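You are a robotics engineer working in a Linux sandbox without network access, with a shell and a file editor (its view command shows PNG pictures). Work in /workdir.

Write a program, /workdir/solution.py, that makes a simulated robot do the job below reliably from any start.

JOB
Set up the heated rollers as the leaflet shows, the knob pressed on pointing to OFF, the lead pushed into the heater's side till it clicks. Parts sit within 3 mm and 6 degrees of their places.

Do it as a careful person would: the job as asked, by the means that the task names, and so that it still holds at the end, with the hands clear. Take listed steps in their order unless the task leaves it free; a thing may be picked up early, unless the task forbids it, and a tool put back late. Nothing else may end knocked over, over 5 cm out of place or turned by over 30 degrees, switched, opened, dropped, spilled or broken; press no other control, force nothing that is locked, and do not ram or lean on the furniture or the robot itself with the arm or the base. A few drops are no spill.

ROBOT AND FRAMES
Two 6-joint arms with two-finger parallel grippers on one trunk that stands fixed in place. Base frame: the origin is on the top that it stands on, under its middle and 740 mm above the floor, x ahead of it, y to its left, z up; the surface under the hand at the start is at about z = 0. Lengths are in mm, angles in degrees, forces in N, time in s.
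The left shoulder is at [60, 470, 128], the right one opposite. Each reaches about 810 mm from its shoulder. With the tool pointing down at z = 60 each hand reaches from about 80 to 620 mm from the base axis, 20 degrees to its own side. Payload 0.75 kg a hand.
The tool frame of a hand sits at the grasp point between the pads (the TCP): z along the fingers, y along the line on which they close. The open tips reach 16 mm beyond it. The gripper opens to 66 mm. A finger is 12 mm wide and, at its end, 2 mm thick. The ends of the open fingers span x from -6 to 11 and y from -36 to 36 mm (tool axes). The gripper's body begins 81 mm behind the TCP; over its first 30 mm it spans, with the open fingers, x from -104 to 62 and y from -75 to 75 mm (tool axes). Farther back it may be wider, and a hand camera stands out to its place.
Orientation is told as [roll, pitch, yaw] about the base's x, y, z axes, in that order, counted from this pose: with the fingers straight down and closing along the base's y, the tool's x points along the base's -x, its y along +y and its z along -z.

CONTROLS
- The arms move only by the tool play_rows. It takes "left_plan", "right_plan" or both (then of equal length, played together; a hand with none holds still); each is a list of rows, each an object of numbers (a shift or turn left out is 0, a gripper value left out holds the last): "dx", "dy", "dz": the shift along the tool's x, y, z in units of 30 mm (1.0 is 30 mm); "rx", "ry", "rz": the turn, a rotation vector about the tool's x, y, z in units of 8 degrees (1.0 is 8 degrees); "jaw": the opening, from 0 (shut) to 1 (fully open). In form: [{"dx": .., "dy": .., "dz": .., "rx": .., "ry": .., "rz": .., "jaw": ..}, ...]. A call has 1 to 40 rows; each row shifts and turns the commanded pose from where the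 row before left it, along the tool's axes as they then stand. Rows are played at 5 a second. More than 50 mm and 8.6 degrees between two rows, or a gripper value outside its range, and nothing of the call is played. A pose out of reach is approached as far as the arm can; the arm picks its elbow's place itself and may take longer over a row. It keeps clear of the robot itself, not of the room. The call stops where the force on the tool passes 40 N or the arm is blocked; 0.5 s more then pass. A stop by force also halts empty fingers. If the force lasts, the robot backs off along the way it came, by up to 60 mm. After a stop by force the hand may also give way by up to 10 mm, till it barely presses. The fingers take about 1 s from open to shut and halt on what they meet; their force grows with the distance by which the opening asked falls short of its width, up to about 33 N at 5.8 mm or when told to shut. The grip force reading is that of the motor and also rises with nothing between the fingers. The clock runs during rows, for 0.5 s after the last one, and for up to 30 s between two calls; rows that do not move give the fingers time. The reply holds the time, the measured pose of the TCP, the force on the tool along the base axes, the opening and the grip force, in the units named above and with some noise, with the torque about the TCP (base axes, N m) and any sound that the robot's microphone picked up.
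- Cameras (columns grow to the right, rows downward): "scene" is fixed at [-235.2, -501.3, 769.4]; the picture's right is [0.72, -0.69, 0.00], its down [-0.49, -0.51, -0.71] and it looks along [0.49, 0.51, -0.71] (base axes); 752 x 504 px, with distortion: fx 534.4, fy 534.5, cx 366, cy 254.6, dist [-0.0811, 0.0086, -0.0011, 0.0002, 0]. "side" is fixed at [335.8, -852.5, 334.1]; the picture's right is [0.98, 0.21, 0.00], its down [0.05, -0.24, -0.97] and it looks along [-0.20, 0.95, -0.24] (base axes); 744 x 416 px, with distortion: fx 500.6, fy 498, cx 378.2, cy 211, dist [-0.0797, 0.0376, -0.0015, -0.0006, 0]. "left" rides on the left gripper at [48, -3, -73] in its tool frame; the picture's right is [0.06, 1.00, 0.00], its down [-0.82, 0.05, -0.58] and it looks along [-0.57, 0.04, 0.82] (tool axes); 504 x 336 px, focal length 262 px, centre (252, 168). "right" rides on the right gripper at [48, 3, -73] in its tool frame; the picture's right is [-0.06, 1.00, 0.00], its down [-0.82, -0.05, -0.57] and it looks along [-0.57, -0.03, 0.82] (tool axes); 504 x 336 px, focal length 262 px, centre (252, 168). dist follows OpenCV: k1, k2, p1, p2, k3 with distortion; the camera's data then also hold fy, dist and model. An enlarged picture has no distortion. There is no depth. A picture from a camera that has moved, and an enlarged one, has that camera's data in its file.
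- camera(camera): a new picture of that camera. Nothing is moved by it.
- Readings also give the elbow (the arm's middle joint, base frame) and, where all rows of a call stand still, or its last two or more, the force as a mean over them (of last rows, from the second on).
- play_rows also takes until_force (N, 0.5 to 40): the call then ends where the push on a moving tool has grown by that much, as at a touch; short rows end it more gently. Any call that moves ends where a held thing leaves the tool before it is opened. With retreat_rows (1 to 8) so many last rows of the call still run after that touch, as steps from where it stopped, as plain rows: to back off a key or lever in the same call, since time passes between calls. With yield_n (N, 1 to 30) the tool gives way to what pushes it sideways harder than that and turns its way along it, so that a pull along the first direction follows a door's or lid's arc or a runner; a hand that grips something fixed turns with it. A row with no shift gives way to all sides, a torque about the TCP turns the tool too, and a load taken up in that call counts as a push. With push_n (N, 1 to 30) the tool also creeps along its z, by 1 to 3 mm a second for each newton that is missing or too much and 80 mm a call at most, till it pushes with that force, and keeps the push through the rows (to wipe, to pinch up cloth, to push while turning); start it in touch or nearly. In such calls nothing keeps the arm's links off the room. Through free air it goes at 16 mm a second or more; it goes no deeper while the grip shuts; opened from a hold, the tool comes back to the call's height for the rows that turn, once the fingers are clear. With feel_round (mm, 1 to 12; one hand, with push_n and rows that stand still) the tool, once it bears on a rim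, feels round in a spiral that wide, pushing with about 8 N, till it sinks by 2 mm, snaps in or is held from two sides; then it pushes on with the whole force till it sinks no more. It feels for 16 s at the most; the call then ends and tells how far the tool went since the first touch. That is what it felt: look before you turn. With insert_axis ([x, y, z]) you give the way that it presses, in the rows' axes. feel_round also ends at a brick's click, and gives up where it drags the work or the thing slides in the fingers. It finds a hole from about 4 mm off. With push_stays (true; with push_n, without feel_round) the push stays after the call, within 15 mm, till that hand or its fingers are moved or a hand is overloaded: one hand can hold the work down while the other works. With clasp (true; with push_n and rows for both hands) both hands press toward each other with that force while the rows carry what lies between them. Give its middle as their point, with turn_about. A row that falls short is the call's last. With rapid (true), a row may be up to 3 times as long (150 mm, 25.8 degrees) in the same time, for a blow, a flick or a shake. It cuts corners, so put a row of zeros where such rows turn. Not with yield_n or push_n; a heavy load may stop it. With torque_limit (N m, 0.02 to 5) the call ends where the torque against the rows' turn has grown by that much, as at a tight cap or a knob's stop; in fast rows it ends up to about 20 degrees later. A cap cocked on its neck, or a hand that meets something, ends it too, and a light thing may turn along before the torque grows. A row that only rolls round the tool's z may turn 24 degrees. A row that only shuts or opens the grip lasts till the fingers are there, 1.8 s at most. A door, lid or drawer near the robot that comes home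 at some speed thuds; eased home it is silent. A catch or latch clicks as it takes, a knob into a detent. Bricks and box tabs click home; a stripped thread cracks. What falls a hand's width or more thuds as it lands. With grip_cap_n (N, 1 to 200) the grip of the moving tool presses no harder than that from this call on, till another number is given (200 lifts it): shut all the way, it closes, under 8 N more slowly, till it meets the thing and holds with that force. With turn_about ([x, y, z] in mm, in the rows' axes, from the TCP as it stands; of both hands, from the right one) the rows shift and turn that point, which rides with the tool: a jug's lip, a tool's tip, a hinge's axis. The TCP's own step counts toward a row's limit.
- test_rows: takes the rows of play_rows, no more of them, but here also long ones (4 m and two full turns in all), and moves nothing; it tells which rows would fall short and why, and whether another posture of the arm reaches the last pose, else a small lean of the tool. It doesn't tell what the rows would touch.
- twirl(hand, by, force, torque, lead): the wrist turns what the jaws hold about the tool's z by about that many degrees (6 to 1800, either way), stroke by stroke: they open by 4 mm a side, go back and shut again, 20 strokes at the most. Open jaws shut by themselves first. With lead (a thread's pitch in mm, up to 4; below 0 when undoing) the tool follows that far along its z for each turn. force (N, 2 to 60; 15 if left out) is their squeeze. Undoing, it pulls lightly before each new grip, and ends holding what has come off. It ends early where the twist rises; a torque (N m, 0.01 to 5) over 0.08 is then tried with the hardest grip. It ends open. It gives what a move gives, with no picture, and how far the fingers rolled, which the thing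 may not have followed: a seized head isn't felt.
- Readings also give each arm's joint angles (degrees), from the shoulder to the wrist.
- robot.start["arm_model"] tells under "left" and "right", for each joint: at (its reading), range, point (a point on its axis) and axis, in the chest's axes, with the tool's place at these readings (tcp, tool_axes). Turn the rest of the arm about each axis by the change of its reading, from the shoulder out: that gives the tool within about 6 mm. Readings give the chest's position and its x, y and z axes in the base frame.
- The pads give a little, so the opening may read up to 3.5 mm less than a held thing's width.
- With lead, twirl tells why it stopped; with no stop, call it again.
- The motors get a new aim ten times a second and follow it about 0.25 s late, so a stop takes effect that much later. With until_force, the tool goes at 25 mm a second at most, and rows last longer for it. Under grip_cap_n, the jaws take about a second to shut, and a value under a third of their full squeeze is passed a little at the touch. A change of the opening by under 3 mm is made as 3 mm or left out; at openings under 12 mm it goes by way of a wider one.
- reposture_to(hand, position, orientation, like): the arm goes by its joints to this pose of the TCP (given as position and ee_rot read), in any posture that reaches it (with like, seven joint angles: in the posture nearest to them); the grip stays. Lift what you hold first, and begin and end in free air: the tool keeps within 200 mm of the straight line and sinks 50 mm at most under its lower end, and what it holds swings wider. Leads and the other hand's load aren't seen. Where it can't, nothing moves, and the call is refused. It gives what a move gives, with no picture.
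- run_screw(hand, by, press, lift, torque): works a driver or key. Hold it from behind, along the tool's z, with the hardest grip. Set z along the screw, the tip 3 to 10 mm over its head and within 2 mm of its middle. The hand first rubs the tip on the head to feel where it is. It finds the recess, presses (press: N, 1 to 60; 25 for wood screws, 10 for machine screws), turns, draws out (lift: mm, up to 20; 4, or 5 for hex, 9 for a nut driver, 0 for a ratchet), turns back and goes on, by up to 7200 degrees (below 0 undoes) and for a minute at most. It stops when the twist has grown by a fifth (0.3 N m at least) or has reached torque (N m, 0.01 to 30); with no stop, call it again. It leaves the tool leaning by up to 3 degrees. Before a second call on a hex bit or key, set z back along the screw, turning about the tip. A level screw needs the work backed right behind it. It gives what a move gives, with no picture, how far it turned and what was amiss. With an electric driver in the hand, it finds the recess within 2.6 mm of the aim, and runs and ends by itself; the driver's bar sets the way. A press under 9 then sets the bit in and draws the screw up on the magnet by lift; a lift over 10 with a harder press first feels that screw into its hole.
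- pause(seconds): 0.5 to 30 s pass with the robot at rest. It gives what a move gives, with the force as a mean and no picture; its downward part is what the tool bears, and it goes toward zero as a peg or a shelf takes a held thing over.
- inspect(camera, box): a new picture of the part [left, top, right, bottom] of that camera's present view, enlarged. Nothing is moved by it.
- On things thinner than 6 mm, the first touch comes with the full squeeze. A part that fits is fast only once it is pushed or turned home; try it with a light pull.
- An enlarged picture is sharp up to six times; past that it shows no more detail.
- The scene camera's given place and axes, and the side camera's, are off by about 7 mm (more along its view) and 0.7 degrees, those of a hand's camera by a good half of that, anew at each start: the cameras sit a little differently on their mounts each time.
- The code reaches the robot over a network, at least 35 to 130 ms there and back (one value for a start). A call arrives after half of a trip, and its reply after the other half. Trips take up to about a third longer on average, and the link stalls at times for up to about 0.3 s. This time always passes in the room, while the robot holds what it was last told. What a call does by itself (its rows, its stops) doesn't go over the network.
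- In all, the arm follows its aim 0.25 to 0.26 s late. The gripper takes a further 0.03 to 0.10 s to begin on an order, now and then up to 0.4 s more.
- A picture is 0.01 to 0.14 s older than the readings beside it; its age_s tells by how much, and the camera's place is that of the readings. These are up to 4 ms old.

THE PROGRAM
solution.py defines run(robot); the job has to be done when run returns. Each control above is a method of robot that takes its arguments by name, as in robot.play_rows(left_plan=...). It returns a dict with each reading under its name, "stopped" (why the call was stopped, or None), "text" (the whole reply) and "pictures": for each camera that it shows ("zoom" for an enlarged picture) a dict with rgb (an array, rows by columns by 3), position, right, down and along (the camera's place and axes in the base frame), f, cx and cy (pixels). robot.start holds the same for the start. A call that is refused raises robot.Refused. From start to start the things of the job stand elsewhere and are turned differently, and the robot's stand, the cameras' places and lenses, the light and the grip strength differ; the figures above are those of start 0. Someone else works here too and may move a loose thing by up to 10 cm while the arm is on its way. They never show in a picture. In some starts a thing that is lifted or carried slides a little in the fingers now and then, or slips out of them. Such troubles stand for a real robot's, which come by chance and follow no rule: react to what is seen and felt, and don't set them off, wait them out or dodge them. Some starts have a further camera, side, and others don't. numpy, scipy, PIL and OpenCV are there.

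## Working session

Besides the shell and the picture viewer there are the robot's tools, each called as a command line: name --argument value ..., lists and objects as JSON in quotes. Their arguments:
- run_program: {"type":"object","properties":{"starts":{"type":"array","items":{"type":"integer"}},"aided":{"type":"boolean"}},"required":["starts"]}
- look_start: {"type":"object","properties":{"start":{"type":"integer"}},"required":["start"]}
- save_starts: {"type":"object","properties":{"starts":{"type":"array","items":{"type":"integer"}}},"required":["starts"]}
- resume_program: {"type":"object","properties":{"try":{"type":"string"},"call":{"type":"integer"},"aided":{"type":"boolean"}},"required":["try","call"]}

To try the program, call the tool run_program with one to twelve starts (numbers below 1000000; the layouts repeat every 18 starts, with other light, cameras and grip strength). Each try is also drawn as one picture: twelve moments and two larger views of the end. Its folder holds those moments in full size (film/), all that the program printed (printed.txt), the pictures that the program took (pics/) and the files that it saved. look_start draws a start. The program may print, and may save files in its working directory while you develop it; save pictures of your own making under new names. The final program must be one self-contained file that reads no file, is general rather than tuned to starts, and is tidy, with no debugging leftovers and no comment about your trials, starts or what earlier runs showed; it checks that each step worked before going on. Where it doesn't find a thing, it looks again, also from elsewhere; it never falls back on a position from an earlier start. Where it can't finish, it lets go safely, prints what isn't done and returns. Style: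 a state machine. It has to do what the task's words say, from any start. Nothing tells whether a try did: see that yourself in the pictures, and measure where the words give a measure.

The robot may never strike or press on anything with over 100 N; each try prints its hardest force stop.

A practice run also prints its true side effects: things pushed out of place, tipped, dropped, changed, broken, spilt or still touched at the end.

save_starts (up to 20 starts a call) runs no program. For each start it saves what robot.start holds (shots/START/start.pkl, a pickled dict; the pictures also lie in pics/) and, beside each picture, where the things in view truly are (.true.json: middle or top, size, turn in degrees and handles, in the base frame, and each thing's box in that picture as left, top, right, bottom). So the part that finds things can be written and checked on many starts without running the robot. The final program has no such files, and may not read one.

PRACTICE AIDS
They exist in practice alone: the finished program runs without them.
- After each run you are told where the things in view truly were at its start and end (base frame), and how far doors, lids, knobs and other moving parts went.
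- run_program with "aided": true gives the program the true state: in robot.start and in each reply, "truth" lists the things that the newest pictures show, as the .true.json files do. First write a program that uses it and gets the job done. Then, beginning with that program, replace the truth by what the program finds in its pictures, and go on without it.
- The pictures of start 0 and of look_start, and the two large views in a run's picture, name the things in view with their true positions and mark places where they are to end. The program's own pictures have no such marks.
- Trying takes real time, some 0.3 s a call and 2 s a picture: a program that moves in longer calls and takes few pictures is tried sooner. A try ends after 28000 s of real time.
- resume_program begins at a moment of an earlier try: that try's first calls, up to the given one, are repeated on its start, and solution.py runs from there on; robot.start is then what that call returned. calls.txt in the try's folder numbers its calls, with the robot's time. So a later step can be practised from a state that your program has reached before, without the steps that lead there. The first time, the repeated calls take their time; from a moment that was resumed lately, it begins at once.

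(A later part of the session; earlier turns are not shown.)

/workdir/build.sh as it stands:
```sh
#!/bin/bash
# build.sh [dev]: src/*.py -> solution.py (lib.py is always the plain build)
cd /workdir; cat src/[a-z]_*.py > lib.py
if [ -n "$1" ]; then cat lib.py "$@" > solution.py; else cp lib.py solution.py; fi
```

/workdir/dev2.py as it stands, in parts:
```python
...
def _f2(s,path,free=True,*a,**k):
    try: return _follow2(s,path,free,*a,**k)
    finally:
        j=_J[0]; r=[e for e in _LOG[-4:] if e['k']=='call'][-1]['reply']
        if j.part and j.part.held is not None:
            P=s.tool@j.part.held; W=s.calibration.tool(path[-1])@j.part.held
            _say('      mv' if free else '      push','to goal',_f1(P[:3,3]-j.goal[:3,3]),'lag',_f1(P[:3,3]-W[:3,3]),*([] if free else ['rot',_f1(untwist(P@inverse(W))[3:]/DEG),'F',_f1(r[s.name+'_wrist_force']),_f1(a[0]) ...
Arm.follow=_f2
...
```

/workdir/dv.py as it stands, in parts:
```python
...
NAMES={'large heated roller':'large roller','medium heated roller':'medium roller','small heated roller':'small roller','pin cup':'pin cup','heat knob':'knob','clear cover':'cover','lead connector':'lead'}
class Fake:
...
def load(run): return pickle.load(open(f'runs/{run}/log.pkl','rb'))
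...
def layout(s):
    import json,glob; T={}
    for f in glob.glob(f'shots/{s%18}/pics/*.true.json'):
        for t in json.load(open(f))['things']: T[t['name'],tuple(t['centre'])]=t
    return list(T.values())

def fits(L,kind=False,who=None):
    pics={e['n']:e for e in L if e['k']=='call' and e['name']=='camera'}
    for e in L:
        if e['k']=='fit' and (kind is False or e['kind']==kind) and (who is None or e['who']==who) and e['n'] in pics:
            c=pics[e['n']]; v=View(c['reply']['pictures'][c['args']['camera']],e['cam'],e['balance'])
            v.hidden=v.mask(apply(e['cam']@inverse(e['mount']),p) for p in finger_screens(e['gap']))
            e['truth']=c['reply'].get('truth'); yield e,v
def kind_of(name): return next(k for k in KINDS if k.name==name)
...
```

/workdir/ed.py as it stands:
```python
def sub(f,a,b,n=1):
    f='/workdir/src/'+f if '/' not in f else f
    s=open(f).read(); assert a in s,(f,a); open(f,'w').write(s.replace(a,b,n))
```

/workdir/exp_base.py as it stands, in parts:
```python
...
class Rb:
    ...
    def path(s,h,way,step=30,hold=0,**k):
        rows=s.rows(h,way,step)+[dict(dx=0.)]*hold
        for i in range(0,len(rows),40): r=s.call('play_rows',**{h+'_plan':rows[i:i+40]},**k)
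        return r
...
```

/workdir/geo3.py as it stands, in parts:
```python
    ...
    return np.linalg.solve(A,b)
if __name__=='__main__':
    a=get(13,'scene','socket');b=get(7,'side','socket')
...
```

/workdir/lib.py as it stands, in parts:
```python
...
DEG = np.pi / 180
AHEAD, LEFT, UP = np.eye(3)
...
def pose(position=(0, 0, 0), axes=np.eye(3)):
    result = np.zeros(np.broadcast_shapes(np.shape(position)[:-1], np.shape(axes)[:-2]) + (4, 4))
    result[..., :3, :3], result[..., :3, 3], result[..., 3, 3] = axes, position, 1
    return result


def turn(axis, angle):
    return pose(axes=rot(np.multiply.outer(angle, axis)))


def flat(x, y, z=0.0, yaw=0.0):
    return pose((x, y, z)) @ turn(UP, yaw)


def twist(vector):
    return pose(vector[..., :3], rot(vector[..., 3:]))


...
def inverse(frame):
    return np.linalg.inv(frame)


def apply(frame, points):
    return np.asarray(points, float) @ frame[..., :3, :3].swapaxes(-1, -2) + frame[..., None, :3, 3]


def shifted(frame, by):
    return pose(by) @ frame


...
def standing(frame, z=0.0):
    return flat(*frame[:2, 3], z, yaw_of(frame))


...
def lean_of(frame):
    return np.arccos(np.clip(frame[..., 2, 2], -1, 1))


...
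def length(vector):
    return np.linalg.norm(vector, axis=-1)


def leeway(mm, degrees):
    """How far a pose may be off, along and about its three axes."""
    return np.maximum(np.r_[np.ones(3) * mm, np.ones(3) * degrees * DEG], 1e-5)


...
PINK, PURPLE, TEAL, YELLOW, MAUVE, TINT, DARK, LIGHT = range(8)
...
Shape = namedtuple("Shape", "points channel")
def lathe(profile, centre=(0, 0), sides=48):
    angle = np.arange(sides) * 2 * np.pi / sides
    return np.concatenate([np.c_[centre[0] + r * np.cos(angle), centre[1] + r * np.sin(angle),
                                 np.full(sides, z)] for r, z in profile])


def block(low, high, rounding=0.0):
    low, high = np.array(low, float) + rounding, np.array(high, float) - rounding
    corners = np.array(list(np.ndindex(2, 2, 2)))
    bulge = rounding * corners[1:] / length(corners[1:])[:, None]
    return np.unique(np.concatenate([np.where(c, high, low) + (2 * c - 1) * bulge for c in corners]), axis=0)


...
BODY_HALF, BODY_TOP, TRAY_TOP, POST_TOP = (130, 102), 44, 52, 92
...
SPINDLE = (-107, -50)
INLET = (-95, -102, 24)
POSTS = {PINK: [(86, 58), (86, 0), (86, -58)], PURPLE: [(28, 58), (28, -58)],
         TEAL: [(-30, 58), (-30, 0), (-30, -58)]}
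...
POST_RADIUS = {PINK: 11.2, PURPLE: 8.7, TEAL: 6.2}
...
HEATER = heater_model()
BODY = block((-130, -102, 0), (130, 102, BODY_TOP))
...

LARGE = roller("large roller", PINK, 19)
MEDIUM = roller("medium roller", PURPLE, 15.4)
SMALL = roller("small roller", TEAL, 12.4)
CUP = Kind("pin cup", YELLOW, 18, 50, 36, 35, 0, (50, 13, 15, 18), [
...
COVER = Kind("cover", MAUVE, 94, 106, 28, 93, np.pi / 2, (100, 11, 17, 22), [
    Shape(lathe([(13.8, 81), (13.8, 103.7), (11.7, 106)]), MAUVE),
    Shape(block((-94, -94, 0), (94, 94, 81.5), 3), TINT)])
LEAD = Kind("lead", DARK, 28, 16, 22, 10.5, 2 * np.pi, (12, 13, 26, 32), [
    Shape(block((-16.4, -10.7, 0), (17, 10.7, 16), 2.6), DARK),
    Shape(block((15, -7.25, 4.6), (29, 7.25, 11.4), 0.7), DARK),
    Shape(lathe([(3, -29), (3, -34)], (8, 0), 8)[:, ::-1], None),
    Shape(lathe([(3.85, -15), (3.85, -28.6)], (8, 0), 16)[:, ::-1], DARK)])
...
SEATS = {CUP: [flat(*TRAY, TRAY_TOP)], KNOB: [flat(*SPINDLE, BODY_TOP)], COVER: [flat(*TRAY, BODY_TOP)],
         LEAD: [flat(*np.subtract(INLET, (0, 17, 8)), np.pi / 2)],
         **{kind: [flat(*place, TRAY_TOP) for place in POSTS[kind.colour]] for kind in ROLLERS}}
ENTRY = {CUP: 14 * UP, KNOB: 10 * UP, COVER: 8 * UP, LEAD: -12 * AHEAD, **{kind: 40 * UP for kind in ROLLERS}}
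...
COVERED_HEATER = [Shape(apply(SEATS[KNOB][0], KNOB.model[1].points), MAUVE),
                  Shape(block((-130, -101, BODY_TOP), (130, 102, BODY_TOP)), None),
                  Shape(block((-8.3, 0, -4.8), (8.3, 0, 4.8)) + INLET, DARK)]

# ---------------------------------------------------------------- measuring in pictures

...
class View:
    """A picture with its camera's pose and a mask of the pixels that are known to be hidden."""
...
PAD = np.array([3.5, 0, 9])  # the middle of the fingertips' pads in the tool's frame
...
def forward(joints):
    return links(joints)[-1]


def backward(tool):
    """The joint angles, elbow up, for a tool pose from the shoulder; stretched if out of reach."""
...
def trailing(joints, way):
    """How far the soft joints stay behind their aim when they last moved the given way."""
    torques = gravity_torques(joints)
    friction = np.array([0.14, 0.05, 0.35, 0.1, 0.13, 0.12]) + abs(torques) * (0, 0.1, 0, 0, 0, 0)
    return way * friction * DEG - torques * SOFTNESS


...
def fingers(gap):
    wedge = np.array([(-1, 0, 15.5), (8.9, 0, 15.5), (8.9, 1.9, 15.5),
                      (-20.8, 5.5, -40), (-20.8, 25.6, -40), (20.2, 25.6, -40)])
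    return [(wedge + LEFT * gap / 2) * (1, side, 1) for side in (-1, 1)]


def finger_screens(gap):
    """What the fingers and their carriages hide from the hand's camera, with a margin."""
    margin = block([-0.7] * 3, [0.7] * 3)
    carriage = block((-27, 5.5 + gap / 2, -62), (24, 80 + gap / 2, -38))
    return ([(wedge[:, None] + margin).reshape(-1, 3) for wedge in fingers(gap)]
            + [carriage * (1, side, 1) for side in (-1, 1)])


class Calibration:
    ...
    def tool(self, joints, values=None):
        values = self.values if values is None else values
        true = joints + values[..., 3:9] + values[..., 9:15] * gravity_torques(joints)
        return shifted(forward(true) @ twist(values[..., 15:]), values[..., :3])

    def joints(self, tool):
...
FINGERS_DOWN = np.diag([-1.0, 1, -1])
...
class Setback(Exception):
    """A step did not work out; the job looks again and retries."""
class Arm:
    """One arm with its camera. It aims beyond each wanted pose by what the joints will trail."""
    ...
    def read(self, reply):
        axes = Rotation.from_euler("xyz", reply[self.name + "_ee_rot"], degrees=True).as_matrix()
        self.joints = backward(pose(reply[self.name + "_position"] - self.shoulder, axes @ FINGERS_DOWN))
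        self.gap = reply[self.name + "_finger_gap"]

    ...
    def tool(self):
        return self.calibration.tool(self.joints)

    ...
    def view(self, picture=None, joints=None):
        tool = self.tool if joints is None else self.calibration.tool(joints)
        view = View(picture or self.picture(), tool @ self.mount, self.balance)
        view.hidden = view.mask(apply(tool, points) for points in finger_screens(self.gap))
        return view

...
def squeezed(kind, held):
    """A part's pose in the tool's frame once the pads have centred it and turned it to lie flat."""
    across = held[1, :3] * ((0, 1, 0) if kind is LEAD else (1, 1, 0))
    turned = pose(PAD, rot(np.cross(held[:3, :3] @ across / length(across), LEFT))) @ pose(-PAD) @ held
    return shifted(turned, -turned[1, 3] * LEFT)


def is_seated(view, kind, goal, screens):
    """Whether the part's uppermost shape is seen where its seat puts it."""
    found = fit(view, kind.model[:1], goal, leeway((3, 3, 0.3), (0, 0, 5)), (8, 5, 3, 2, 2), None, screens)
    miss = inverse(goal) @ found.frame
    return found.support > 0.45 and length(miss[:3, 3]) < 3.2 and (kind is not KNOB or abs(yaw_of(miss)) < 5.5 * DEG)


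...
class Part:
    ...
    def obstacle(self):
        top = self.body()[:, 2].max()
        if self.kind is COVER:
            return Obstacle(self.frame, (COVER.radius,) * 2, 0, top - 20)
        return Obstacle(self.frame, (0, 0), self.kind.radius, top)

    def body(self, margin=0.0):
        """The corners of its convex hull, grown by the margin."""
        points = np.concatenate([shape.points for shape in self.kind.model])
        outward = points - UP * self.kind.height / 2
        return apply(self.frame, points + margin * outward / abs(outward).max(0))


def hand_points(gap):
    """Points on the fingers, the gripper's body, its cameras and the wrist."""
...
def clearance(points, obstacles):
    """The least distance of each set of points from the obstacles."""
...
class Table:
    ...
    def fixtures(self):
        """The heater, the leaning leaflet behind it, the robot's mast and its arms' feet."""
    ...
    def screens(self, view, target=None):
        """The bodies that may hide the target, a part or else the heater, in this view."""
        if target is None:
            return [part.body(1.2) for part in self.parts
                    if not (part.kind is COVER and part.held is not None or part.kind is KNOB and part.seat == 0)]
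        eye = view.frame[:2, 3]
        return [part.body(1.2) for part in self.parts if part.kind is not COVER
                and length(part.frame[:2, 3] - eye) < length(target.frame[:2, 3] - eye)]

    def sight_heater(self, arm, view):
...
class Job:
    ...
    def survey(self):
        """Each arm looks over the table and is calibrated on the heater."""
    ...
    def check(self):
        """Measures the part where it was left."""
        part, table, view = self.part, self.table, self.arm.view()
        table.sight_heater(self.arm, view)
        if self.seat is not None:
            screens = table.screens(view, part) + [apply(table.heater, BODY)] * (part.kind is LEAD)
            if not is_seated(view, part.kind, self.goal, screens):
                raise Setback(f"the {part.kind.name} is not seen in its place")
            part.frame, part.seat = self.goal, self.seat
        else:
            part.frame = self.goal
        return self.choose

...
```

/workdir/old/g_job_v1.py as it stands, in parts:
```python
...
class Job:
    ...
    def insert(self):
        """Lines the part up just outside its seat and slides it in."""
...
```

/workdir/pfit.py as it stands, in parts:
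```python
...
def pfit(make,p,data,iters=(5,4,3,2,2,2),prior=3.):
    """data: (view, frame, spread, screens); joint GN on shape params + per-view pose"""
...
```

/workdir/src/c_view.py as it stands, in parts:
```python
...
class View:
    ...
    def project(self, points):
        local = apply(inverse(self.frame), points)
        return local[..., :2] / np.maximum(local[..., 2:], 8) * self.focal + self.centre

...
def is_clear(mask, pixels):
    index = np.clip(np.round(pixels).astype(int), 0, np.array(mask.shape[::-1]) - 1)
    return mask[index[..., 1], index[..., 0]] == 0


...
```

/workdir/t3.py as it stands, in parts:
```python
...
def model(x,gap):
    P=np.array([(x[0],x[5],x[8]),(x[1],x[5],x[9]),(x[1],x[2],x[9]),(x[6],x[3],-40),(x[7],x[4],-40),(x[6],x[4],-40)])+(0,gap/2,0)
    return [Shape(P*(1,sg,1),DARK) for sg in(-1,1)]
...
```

View /workdir/v/a.png

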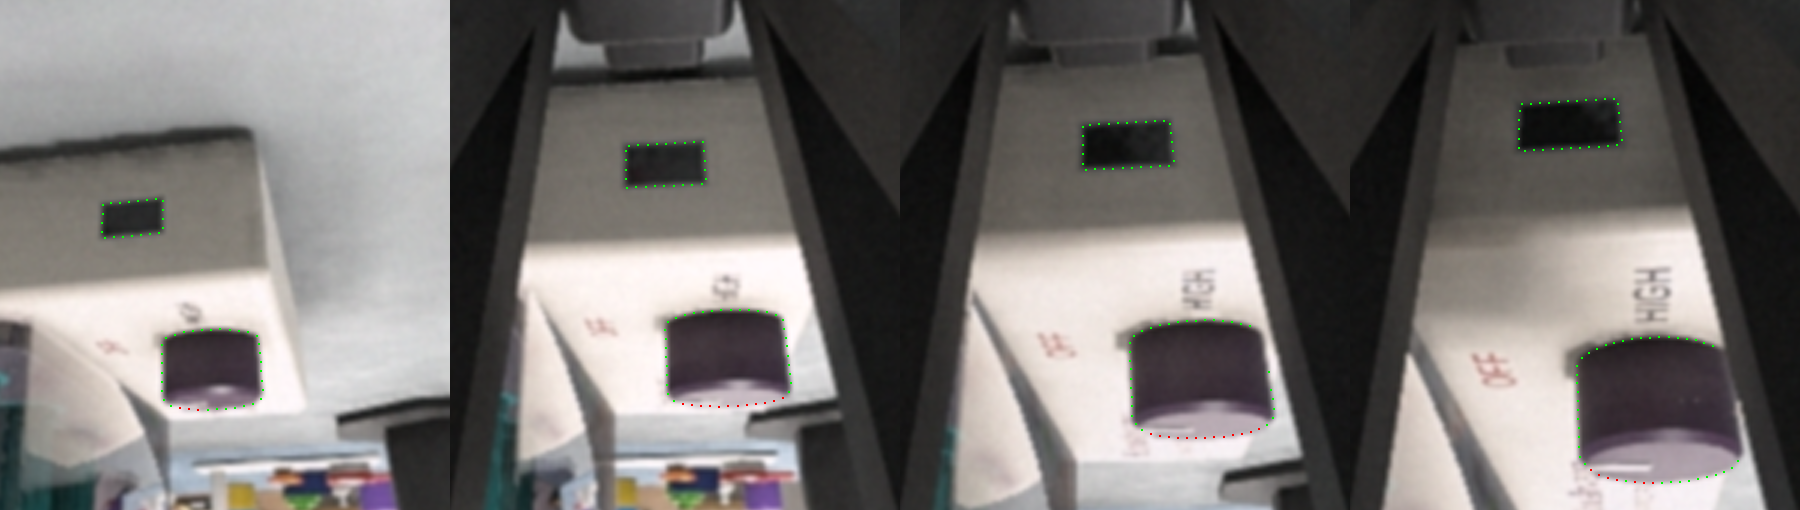

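```bash
cd /workdir && cat > u3.py <<'E'
from pfit import *
S=pickle.load(open('v/survey.pkl','rb')); data=[]
def m(p): return HEATER+[Shape(block((p[0]-p[2],p[4],p[1]-p[3]),(p[0]+p[2],p[4],p[1]+p[3])),DARK)]
def good(v): return v.frame[1,3]<-102-.45*v.frame[2,3] and is_clear(v.hidden,v.project([INLET]))[0] and length(v.frame[:3,3]-INLET)<420
for s,(VV,T) in S.items():
    data+=[(v,np.eye(4),leeway(1,.2),()) for v in VV if good(v)]
for run in ('010_start4','010_start5','010_start10'):
    st,L=load(run)
    data+=[(v,e['out'][0],leeway(1,.2),e['screens']) for e,v in fits(L,None) if e['out'][4]>100 and e['out'][2]>.85 and e['who']=='sight_heater' and good(v)]
print(len(data)); pfit(m,(-95,24,8.3,4.8,-102),data,(3,2,2,2),1.)
E
python u3.py; python res.py 010_start4:370,010_start10:383; python -c "import solution"
```

```text
8
[ -94.42   24.37    8.35    4.76 -102.01] [0.38 0.83 0.88]
[ -94.33   24.3     8.37    4.74 -102.01] [0.73 0.87 0.97]
[ -94.3    24.28    8.38    4.73 -102.  ] [0.75 0.87 0.95]
[ -94.29   24.28    8.38    4.73 -102.  ] [0.76 0.87 0.93]
sd [0.28 0.81 0.26 0.24 0.49] mean shift [-0.42  0.12 -0.03]
```

resume_program --try "010_start4" --call 370 --aided true

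```text
start 4: the program ran to its end; ended at 532 s after 4 calls; force stops 0; side effects: none; picture: runs/012_start4/film.png
truly, at the start (base frame, mm): large heated roller middle [231.0, -130.0, 31.0], turned 140.0 degrees; large heated roller middle [91.0, -118.0, 31.0], turned 122.0 degrees; large heated roller middle [290.0, -209.0, 31.0], turned 97.0 degrees; medium heated roller middle [52.0, -219.0, 31.0], turned 102.0 degrees; medium heated roller middle [15.0, -144.0, 31.0], turned 88.0 degrees; small heated roller middle [356.0, -125.0, 31.0], turned 49.0 degrees; small heated roller middle [404.0, -202.0, 31.0], turned -159.0 degrees; small heated roller middle [351.0, -196.0, 31.0], turned 124.0 degrees; pin cup middle [87.0, 22.0, 25.0], turned 7.0 degrees; clear cover middle [337.0, 393.0, 53.0], turned -20.0 degrees; heat knob middle [134.0, 231.0, 9.0], turned 84.0 degrees; lead connector middle [174.0, -184.0, 8.0], turned -7.0 degrees; roller heater middle [303.0, 20.0, 46.0], turned -90.0 degrees; roller leaflet middle [583.0, 21.0, 133.0], turned -90.0 degrees; heater lead middle [308.0, -370.0, 3.0]; wide-tooth comb middle [284.0, -442.0, 19.0], turned -90.0 degrees
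truly, at the end (base frame, mm): large heated roller middle [388.0, -38.0, 83.0], turned 141.0 degrees; large heated roller middle [389.0, 78.0, 83.0], turned 165.0 degrees; large heated roller middle [389.0, 20.0, 83.0], turned 92.0 degrees; medium heated roller middle [331.0, -38.0, 83.0], turned 5.0 degrees; medium heated roller middle [331.0, 79.0, 83.0], turned 77.0 degrees; small heated roller middle [273.0, -38.0, 83.0], turned 86.0 degrees; small heated roller middle [273.0, 20.0, 83.0], turned -128.0 degrees; small heated roller middle [273.0, 78.0, 83.0], turned 141.0 degrees; pin cup middle [332.0, 21.0, 77.0], turned -70.0 degrees; clear cover middle [337.0, 393.0, 53.0], turned -20.0 degrees; heat knob middle [196.0, -30.0, 53.0], turned -89.0 degrees; lead connector middle [174.0, -184.0, 8.0], turned -7.0 degrees; wide-tooth comb middle [284.0, -442.0, 19.0], turned -90.0 degrees; coconut oil bottle middle [328.0, -580.0, 54.0], turned -90.0 degrees; wooden rest middle [283.0, -465.0, 8.0], turned -90.0 degrees; heater lead middle [308.0, -370.0, 3.0]
Traceback (most recent call last):
  File "solution.py", line 1416, in run
    try: fn(robot)
         ~~^^^^^^^
  File "solution.py", line 1507, in _resumed
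    j.run()
    ~~~~~^^
  File "solution.py", line 1038, in run
    state = state()
  File "solution.py", line 1450, in g
    try: r=fn(s)
           ~~^^^
  File "solution.py", line 1230, in approach
    if part not in self.look():
                   ~~~~~~~~~^^
  File "solution.py", line 1126, in look
    return self.table.sight_parts(view)
           ~~~~~~~~~~~~~~~~~~~~~~^^^^^^
  File "solution.py", line 968, in sight_parts
    screens = self.screens(view, part) + [apply(self.heater, BODY)] * (part.frame[2, 3] < 1)
                                         ~~~~~~~~~~~~~~~~~~~~~~~~~~~^~~~~~~~~~~~~~~~~~~~~~~~
TypeError: can't multiply sequence by non-int of type 'numpy.bool'
```

```bash
cd /workdir; cut -c1-190 runs/012_start4/log.txt; cat runs/012_start4/printed.txt
```

```text
371 525 CHOOSE
371 525    cover [32.4 369.1 0.0] seat 0 left cost 0.5 tilt 8 q [-58.4 30.6 61.1 -0.1 81.6 17.7]
371 525 APPROACH
374 532     sight_heater sup 0.00 n 0 at tool [0.0 0.0 0.0 0.0 0.0 0.0]
374 532    SETBACK TypeError("can't multiply sequence by non-int of type 'numpy.bool'")
Traceback (most recent call last):
  File "solution.py", line 1416, in run
    try: fn(robot)
         ~~^^^^^^^
  File "solution.py", line 1507, in _resumed
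    j.run()
    ~~~~~^^
  File "solution.py", line 1038, in run
    state = state()
  File "solution.py", line 1450, in g
    try: r=fn(s)
           ~~^^^
  File "solution.py", line 1230, in approach
    if part not in self.look():
                   ~~~~~~~~~^^
  File "solution.py", line 1126, in look
    return self.table.sight_parts(view)
           ~~~~~~~~~~~~~~~~~~~~~~^^^^^^
  File "solution.py", line 968, in sight_parts
    screens = self.screens(view, part) + [apply(self.heater, BODY)] * (part.frame[2, 3] < 1)
                                         ~~~~~~~~~~~~~~~~~~~~~~~~~~~^~~~~~~~~~~~~~~~~~~~~~~~
TypeError: can't multiply sequence by non-int of type 'numpy.bool'
```

```bash
cd /workdir && python - <<'E'
from ed import sub
sub('g_table.py','''        eye = view.frame[:2, 3]
        return [part.body(1.2) for part in self.parts if part.kind is not COVER
                and length(part.frame[:2, 3] - eye) < length(target.frame[:2, 3] - eye)]
''','''        bodies = [part.body(1.2) for part in self.parts if part.kind is not COVER
                  and length((part.frame - view.frame)[:2, 3]) < length((target.frame - view.frame)[:2, 3])]
        if clearance(np.linspace(target.frame[:3, 3], view.frame[:3, 3], 60), self.fixtures()[:1]) < 0:
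            bodies.append(apply(self.heater, BODY))
        return bodies
''')
sub('g_table.py','''                screens = self.screens(view, part) + [apply(self.heater, BODY)] * (part.frame[2, 3] < 1)
''','''                screens = self.screens(view, part)
''')
sub('h_job.py','''        if self.seat is not None:
            screens = table.screens(view, part) + [apply(table.heater, BODY)] * (part.kind is LEAD)
            if not is_seated(view, part.kind, self.goal, screens):
                raise Setback(f"the {part.kind.name} is not seen in its place")
            part.frame, part.seat = self.goal, self.seat
        else:
            part.frame = self.goal
''','''        if self.seat is not None and not is_seated(view, part.kind, self.goal, table.screens(view, part)):
            raise Setback(f"the {part.kind.name} is not seen in its place")
        part.frame, part.seat = self.goal, self.seat
''')
sub('b_shapes.py','INLET = (-95, -102, 24)','INLET = (-94.7, -102, 24)')
E
cat > fake.py <<'E'
"""crude offline robot: python fake.py LAYOUT [event...]  events: slip:NAME:ROWS[:lie]  move:NAME  jam:NAME:N  heater:CALL"""
import sys,os,importlib.util,time
from dv import *
import lib
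COL={'large roller':(200,70,120),'medium roller':(120,80,185),'small roller':(40,160,150),'pin cup':(220,170,50),'knob':(90,62,95),'cover':(90,62,95),'lead':(45,45,45)}
CC={PINK:COL['large roller'],PURPLE:COL['medium roller'],TEAL:COL['small roller']}
class Sim:
    class Refused(Exception): pass
    def __init__(s,lay,events=(),seed=0):
        s.start=pickle.load(open(f'/workdir/shots/{lay}/start.pkl','rb')); T=layout(lay); s.rng=np.random.default_rng(seed); s.ev=[e.split(':') for e in events]
        s.H=flat(*[t['centre'] for t in T if t['name']=='roller heater'][0][:2]); s.parts=[]
        for t in T:
            if t['name'] in NAMES:
                k=kind_of(NAMES[t['name']]); s.parts.append(Part(k,flat(*t['centre'][:2],0,t['yaw']*DEG+np.pi/2)@pose((-6*(k is LEAD),0,0))))
        s.A={h:Arm(Fake(s.start),h) for h in('left','right')}; s.t=0; s.n=0; s.minclear=(99,)
        for a in s.A.values(): a.aim=forward(a.joints+trailing(a.joints,a.way)); a.part=None; a.rows=0
    def reply(s,stopped=None,text=''):
        r=dict(time=s.t,stopped=stopped,text='time'+text); s.n+=1
        for h,a in s.A.items():
            t=a.tool; r[h+'_position']=t[:3,3]; r[h+'_ee_rot']=Rotation.from_matrix(t[:3,:3]@FINGERS_DOWN).as_euler('xyz',degrees=True); r[h+'_finger_gap']=a.gap; r[h+'_wrist_force']=np.zeros(3)
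        return r
    def servo(s,a):
        q=backward(shifted(a.aim,s.rng.normal(0,.3,3))); q0=q
        for _ in range(2): q=q0-trailing(q,np.zeros(6))
        fr=trailing(q,np.ones(6))-trailing(q,np.zeros(6)); a.joints=np.clip(a.joints,q-fr,q+fr)
        if a.part: a.part.frame=a.tool@a.part.held
    def event(s,what,kind):
        return next((e for e in s.ev if e[0]==what and kind.name.startswith(e[1])),None)
    def reposture_to(s,hand,position,orientation,like):
        a=s.A[hand]; a.aim=pose(position-a.shoulder,Rotation.from_euler('xyz',orientation,degrees=True).as_matrix()@FINGERS_DOWN); s.servo(a); s.t+=1; return s.reply()
    def pause(s,seconds): return s.reply()
    def drop(s,a,lie=False):
        p=a.part; a.part=None; p.held=None
        for i,g in enumerate(SEATS[p.kind]):
            if length((s.H@g-p.frame)[:3,3])<4: p.frame=pose((s.H@g)[:3,3],standing(p.frame)[:3,:3]); p.seat=i; return
        lie=lie or lean_of(p.frame)>.5; p.frame=standing(p.frame)
        while (abs((inverse(s.H)@p.frame)[:2,3])<np.add(BODY_HALF,p.kind.radius+40*lie)).all(): p.frame=shifted(p.frame,(-5,0,0))
        if lie:
            p.frame=p.frame@turn(UP,s.rng.uniform(0,7))@pose((0,0,p.kind.width/2))@turn(LEFT,np.pi/2)@pose((0,0,-p.kind.height/2)); f=p.frame
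            while min(length(o.body().mean(0)[:2]-p.body().mean(0)[:2])-o.kind.radius for o in s.parts if o is not p)<45 or (abs((inverse(s.H)@p.frame)[:2,3])<np.add(BODY_HALF,65)).all(): p.frame=shifted(f,s.rng.normal(0,50,3)*(1,1,0))
    def play_rows(s,left_plan=None,right_plan=None,**o):
        a=s.A['left' if left_plan else 'right']; text=''; assert len(left_plan or right_plan)<=40
        for r in left_plan or right_plan:
            v=np.array([r.get(k,0) for k in('dx','dy','dz','rx','ry','rz')])*np.r_[30,30,30,[8*DEG]*3]; assert length(v[:3])<50 and length(v[3:])<8.6*DEG and np.isfinite(v).all()
            a.aim=a.aim@twist(v); s.t+=.2
            if v.any(): s.servo(a)
            if 'jaw' in r:
                g=r['jaw']*66
                if a.part and g>a.part.kind.width: s.drop(a)
                if not a.part:
                    for p in s.parts:
                        l=apply(inverse(p.frame)@a.tool,[PAD])[0]
                        if g<p.kind.width and length(l[:2])<11 and 0<l[2]<p.kind.height+3:
                            a.part=p; p.seat=None; p.held=squeezed(p.kind,inverse(a.tool)@p.frame); a.rows=0; p.frame=a.tool@p.held
                a.gap=a.part.kind.width-1.3 if a.part else g
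            pts=apply(a.tool,hand_points(a.gap))
            for p in s.parts:
                if p is not a.part and length(apply(inverse(p.frame)@a.tool,[PAD])[0,:2])>30 and lean_of(p.frame)<.5:
                    s.minclear=min(s.minclear,(float(clearance(pts,[p.obstacle()])),p.kind.name,s.n))
                    if a.part and a.part.kind is not COVER: s.minclear=min(s.minclear,(float(clearance(a.part.body(),[p.obstacle()])),'held-'+p.kind.name,s.n))
                e=s.event('move',p.kind)
                if e and s.n>60 and p.seat is None and not a.part and length((a.tool-p.frame)[:3,3])<p.kind.height+float(e[2]):
                    s.ev.remove(e); f=p.frame
                    while p.frame is f or min(length((o.frame-p.frame)[:2,3])-o.kind.radius for o in s.parts if o is not p)<p.kind.radius+15 or (abs((inverse(s.H)@p.frame)[:2,3])<np.add(BODY_HALF,p.kind.radius*1.4+10)).all() or length(p.frame[:2,3])<90: p.frame=shifted(f,s.rng.uniform(-70,70,3)*(1,1,0))
            s.minclear=min(s.minclear,(float(pts[:,2].min()+3),'table',s.n))
            if a.part:
                p=a.part; a.rows+=1; e=s.event('slip',p.kind)
                if e and a.rows>int(e[2]): s.ev.remove(e); s.drop(a,len(e)>3); a.gap=0; return s.reply('it left the fingers')
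                e=s.event('slide',p.kind)
                if e and a.rows>int(e[2]): s.ev.remove(e); p.held=pose(PAD+(1,0,4))@turn(LEFT,6*DEG)@pose(-PAD)@p.held
                for g in SEATS[p.kind]:
                    g=s.H@g; d=length(ENTRY[p.kind]); out=g[:3,:3]@ENTRY[p.kind]/d; off=(p.frame-g)[:3,3]; e=s.event('jam',p.kind); lim=d if e else 0
                    if length(np.cross(off,out))<15 and off@out<lim:
                        a.joints=a.calibration.joints(pose(g[:3,3]+lim*out,a.last[:3,:3])@inverse(p.held)); p.frame=a.tool@p.held; a.jam=True
                        if not e and off@out<-8: text='\nheard: snap'
                    elif e and getattr(a,'jam',0) and off@out>d+6:
                        a.jam=False; e[2]=int(e[2])-1
                        if not e[2]: s.ev.remove(e)
                a.last=p.frame
            else: a.jam=False
        for e in s.ev:
            if e[0]=='heater' and s.n>int(e[1]):
                s.ev.remove(e); new=s.H@flat(-12,25,0,.1)
                for p in s.parts:
                    if p.seat is not None: p.frame=new@inverse(s.H)@p.frame
                s.H=new
        s.t+=.6; return s.reply(None,text)
    def camera(s,camera):
        a=s.A[camera]; pic=dict(s.start['pictures'][camera]); v=View(pic,a.tool@a.mount,np.ones(3,np.float32)); s.n+=1
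        im=np.full((336*3,504*3,3),170,np.uint8)
        def P(pts,c):
            if apply(inverse(v.frame),pts)[:,2].max()>10: cv2.fillConvexPoly(im,cv2.convexHull(np.round(np.clip(v.project(pts),-3e3,3e3)*3+1).astype(np.int32)),c)
        P(apply(s.H,BODY),(225,212,198))
        if (inverse(s.H)@v.frame)[1,3]<-102: P(apply(s.H,COVERED_HEATER[2].points),(25,25,25))
        P(apply(s.H,HEATER[-1].points),(80,74,86))
        for sh in HEATER[17:-1]: P(apply(s.H,sh.points),CC[sh.channel])
        items=[[(apply(s.H,lathe([(POST_RADIUS[c],52),(POST_RADIUS[c],88),(POST_RADIUS[c]-3,92)],pl)),(150,150,150)),(apply(s.H,lathe([(POST_RADIUS[c]-3.05,92)],pl)),(235,235,235))] for c in POSTS for pl in POSTS[c]
               if not any(p.kind.colour==c and length((p.frame-s.H@flat(*pl,52))[:3,3])<30 for p in s.parts)]
        for p in s.parts:
            if p.kind is COVER:
                old=im.copy(); P(apply(p.frame,COVER.model[1].points),(110,90,120)); im=cv2.addWeighted(im,.3,old,.7,0)
            items.append([(apply(p.frame,sh.points),(235,235,230) if sh.channel==LIGHT else (45,45,45) if sh.channel in(DARK,None) else COL[p.kind.name]) for sh in p.kind.model[::-1] if sh.channel!=TINT
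                          and not(sh is p.kind.model[0] and p.kind not in(COVER,LEAD) and (inverse(p.frame)@v.frame)[2,3]<p.kind.height)])
        for it in sorted(items,key=lambda it:-length(it[0][0].mean(0)[:2]-v.frame[:2,3])+1e3*(a.part is not None and length(it[-1][0].mean(0)-a.tool[:3,3])<35)):
            for pts,c in it: P(pts,c)
        for w in fingers(a.gap)+finger_screens(a.gap)[2:]: P(apply(a.tool,w),(25,25,25))
        pic['rgb']=np.clip(cv2.resize(im,(504,336),interpolation=cv2.INTER_AREA)+s.rng.normal(0,1.5,(336,504,3)),0,255).astype(np.uint8)
        return dict(pictures={camera:pic},stopped=None,text='')
if __name__=='__main__':
    lay=int(sys.argv[1]); sim=Sim(lay%18,sys.argv[2:],lay); d=f'/workdir/runs/fake{lay}'; os.makedirs(d,exist_ok=True); src=''.join(open(f).read() for f in('lib.py','dev.py','dev2.py')).replace('> 1300','> 4000'); os.chdir(d)
    if os.path.exists('log.txt'): os.remove('log.txt')
    open('sol.py','w').write(src); sys.path.insert(0,d); import sol; t0=time.time(); sol.run(sim)
    print('layout',lay,'seated',sum(p.seat is not None for p in sim.parts),'calls',sim.n,'steps',sol._J[0].steps,'t %.0f'%sim.t,'clear',sim.minclear,'left',sim.ev,'cpu %.0f'%(time.time()-t0))
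E
export OMP_NUM_THREADS=1 OPENBLAS_NUM_THREADS=1; python res.py 010_start4:370,010_start10:383; (python fake.py 4 &  python fake.py 2 slip:large:30 move:small:100 jam:knob:2 jam:lead:1 slide:medium:20; wait)
```

```text
Setback: the cover is not seen in its place
All parts are in their places.
layout 4 seated 12 calls 391 steps 109 t 527 clear (4.74315666100788, 'table', 370) left [] cpu 50
Setback: the right arm was stopped: it left the fingers
Setback: the knob does not click home
Setback: the knob does not click home
Setback: the lead does not click home
All parts are in their places.
layout 2 seated 12 calls 435 steps 119 t 618 clear (-0.8792827979393252, 'small roller', 127) left [] cpu 64
```

```bash
cd /workdir && ls && wc -l src/*.py
```

```text
an1.py
an2.py
an3.py
an4.py
an5.py
an6.py
an7.py
build.sh
dev.py
dev2.py
dv.py
ed.py
exp1.py
exp_base.py
fake.py
geo0.py
geo1.py
geo2.py
geo3.py
kin.py
lib.py
mont.py
old
pfit.py
pics
res.py
runs
shots
solution.py
src
start0
t1.py
t2.py
t3.py
t4.py
t5.py
t6.py
t7.py
t8.py
t9.py
t_col.py
tab.py
u1.py
u2.py
u3.py
u4.py
u5.py
u6.py
v
vis.py
x1.py
   96 src/a_base.py
  104 src/b_shapes.py
  132 src/c_view.py
  285 src/d_arm.py
  124 src/e_find.py
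  115 src/f_plan.py
  152 src/g_table.py
  380 src/h_job.py
 1388 total
```

resume_program --try "010_start4" --call 370 --aided true

```text
start 4: the program ran to its end; ended at 613 s after 62 calls; force stops 0; side effects: none; picture: runs/013_start4/film.png
truly, at the start (base frame, mm): large heated roller middle [231.0, -130.0, 31.0], turned 140.0 degrees; large heated roller middle [91.0, -118.0, 31.0], turned 122.0 degrees; large heated roller middle [290.0, -209.0, 31.0], turned 97.0 degrees; medium heated roller middle [52.0, -219.0, 31.0], turned 102.0 degrees; medium heated roller middle [15.0, -144.0, 31.0], turned 88.0 degrees; small heated roller middle [356.0, -125.0, 31.0], turned 49.0 degrees; small heated roller middle [404.0, -202.0, 31.0], turned -159.0 degrees; small heated roller middle [351.0, -196.0, 31.0], turned 124.0 degrees; pin cup middle [87.0, 22.0, 25.0], turned 7.0 degrees; clear cover middle [337.0, 393.0, 53.0], turned -20.0 degrees; heat knob middle [134.0, 231.0, 9.0], turned 84.0 degrees; lead connector middle [174.0, -184.0, 8.0], turned -7.0 degrees; roller heater middle [303.0, 20.0, 46.0], turned -90.0 degrees; roller leaflet middle [583.0, 21.0, 133.0], turned -90.0 degrees; heater lead middle [308.0, -370.0, 3.0]; wide-tooth comb middle [284.0, -442.0, 19.0], turned -90.0 degrees
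truly, at the end (base frame, mm): large heated roller middle [388.0, -38.0, 83.0], turned 141.0 degrees; large heated roller middle [389.0, 78.0, 83.0], turned 165.0 degrees; large heated roller middle [389.0, 20.0, 83.0], turned 92.0 degrees; medium heated roller middle [331.0, -38.0, 83.0], turned 5.0 degrees; medium heated roller middle [331.0, 79.0, 83.0], turned 77.0 degrees; small heated roller middle [273.0, -37.0, 83.0], turned 86.0 degrees; small heated roller middle [273.0, 20.0, 83.0], turned -128.0 degrees; small heated roller middle [273.0, 78.0, 83.0], turned 141.0 degrees; pin cup middle [332.0, 21.0, 77.0], turned -70.0 degrees; clear cover middle [331.0, 20.0, 97.0], turned -90.0 degrees; heat knob middle [196.0, -30.0, 53.0], turned -89.0 degrees; lead connector middle [208.0, -93.0, 24.0], turned 0.0 degrees; wide-tooth comb middle [284.0, -442.0, 19.0], turned -90.0 degrees; coconut oil bottle middle [328.0, -580.0, 54.0], turned -90.0 degrees; dripper nozzle middle [228.0, -502.0, 22.0], turned 90.0 degrees; wooden rest middle [283.0, -465.0, 8.0], turned -90.0 degrees
All parts are in their places.
```

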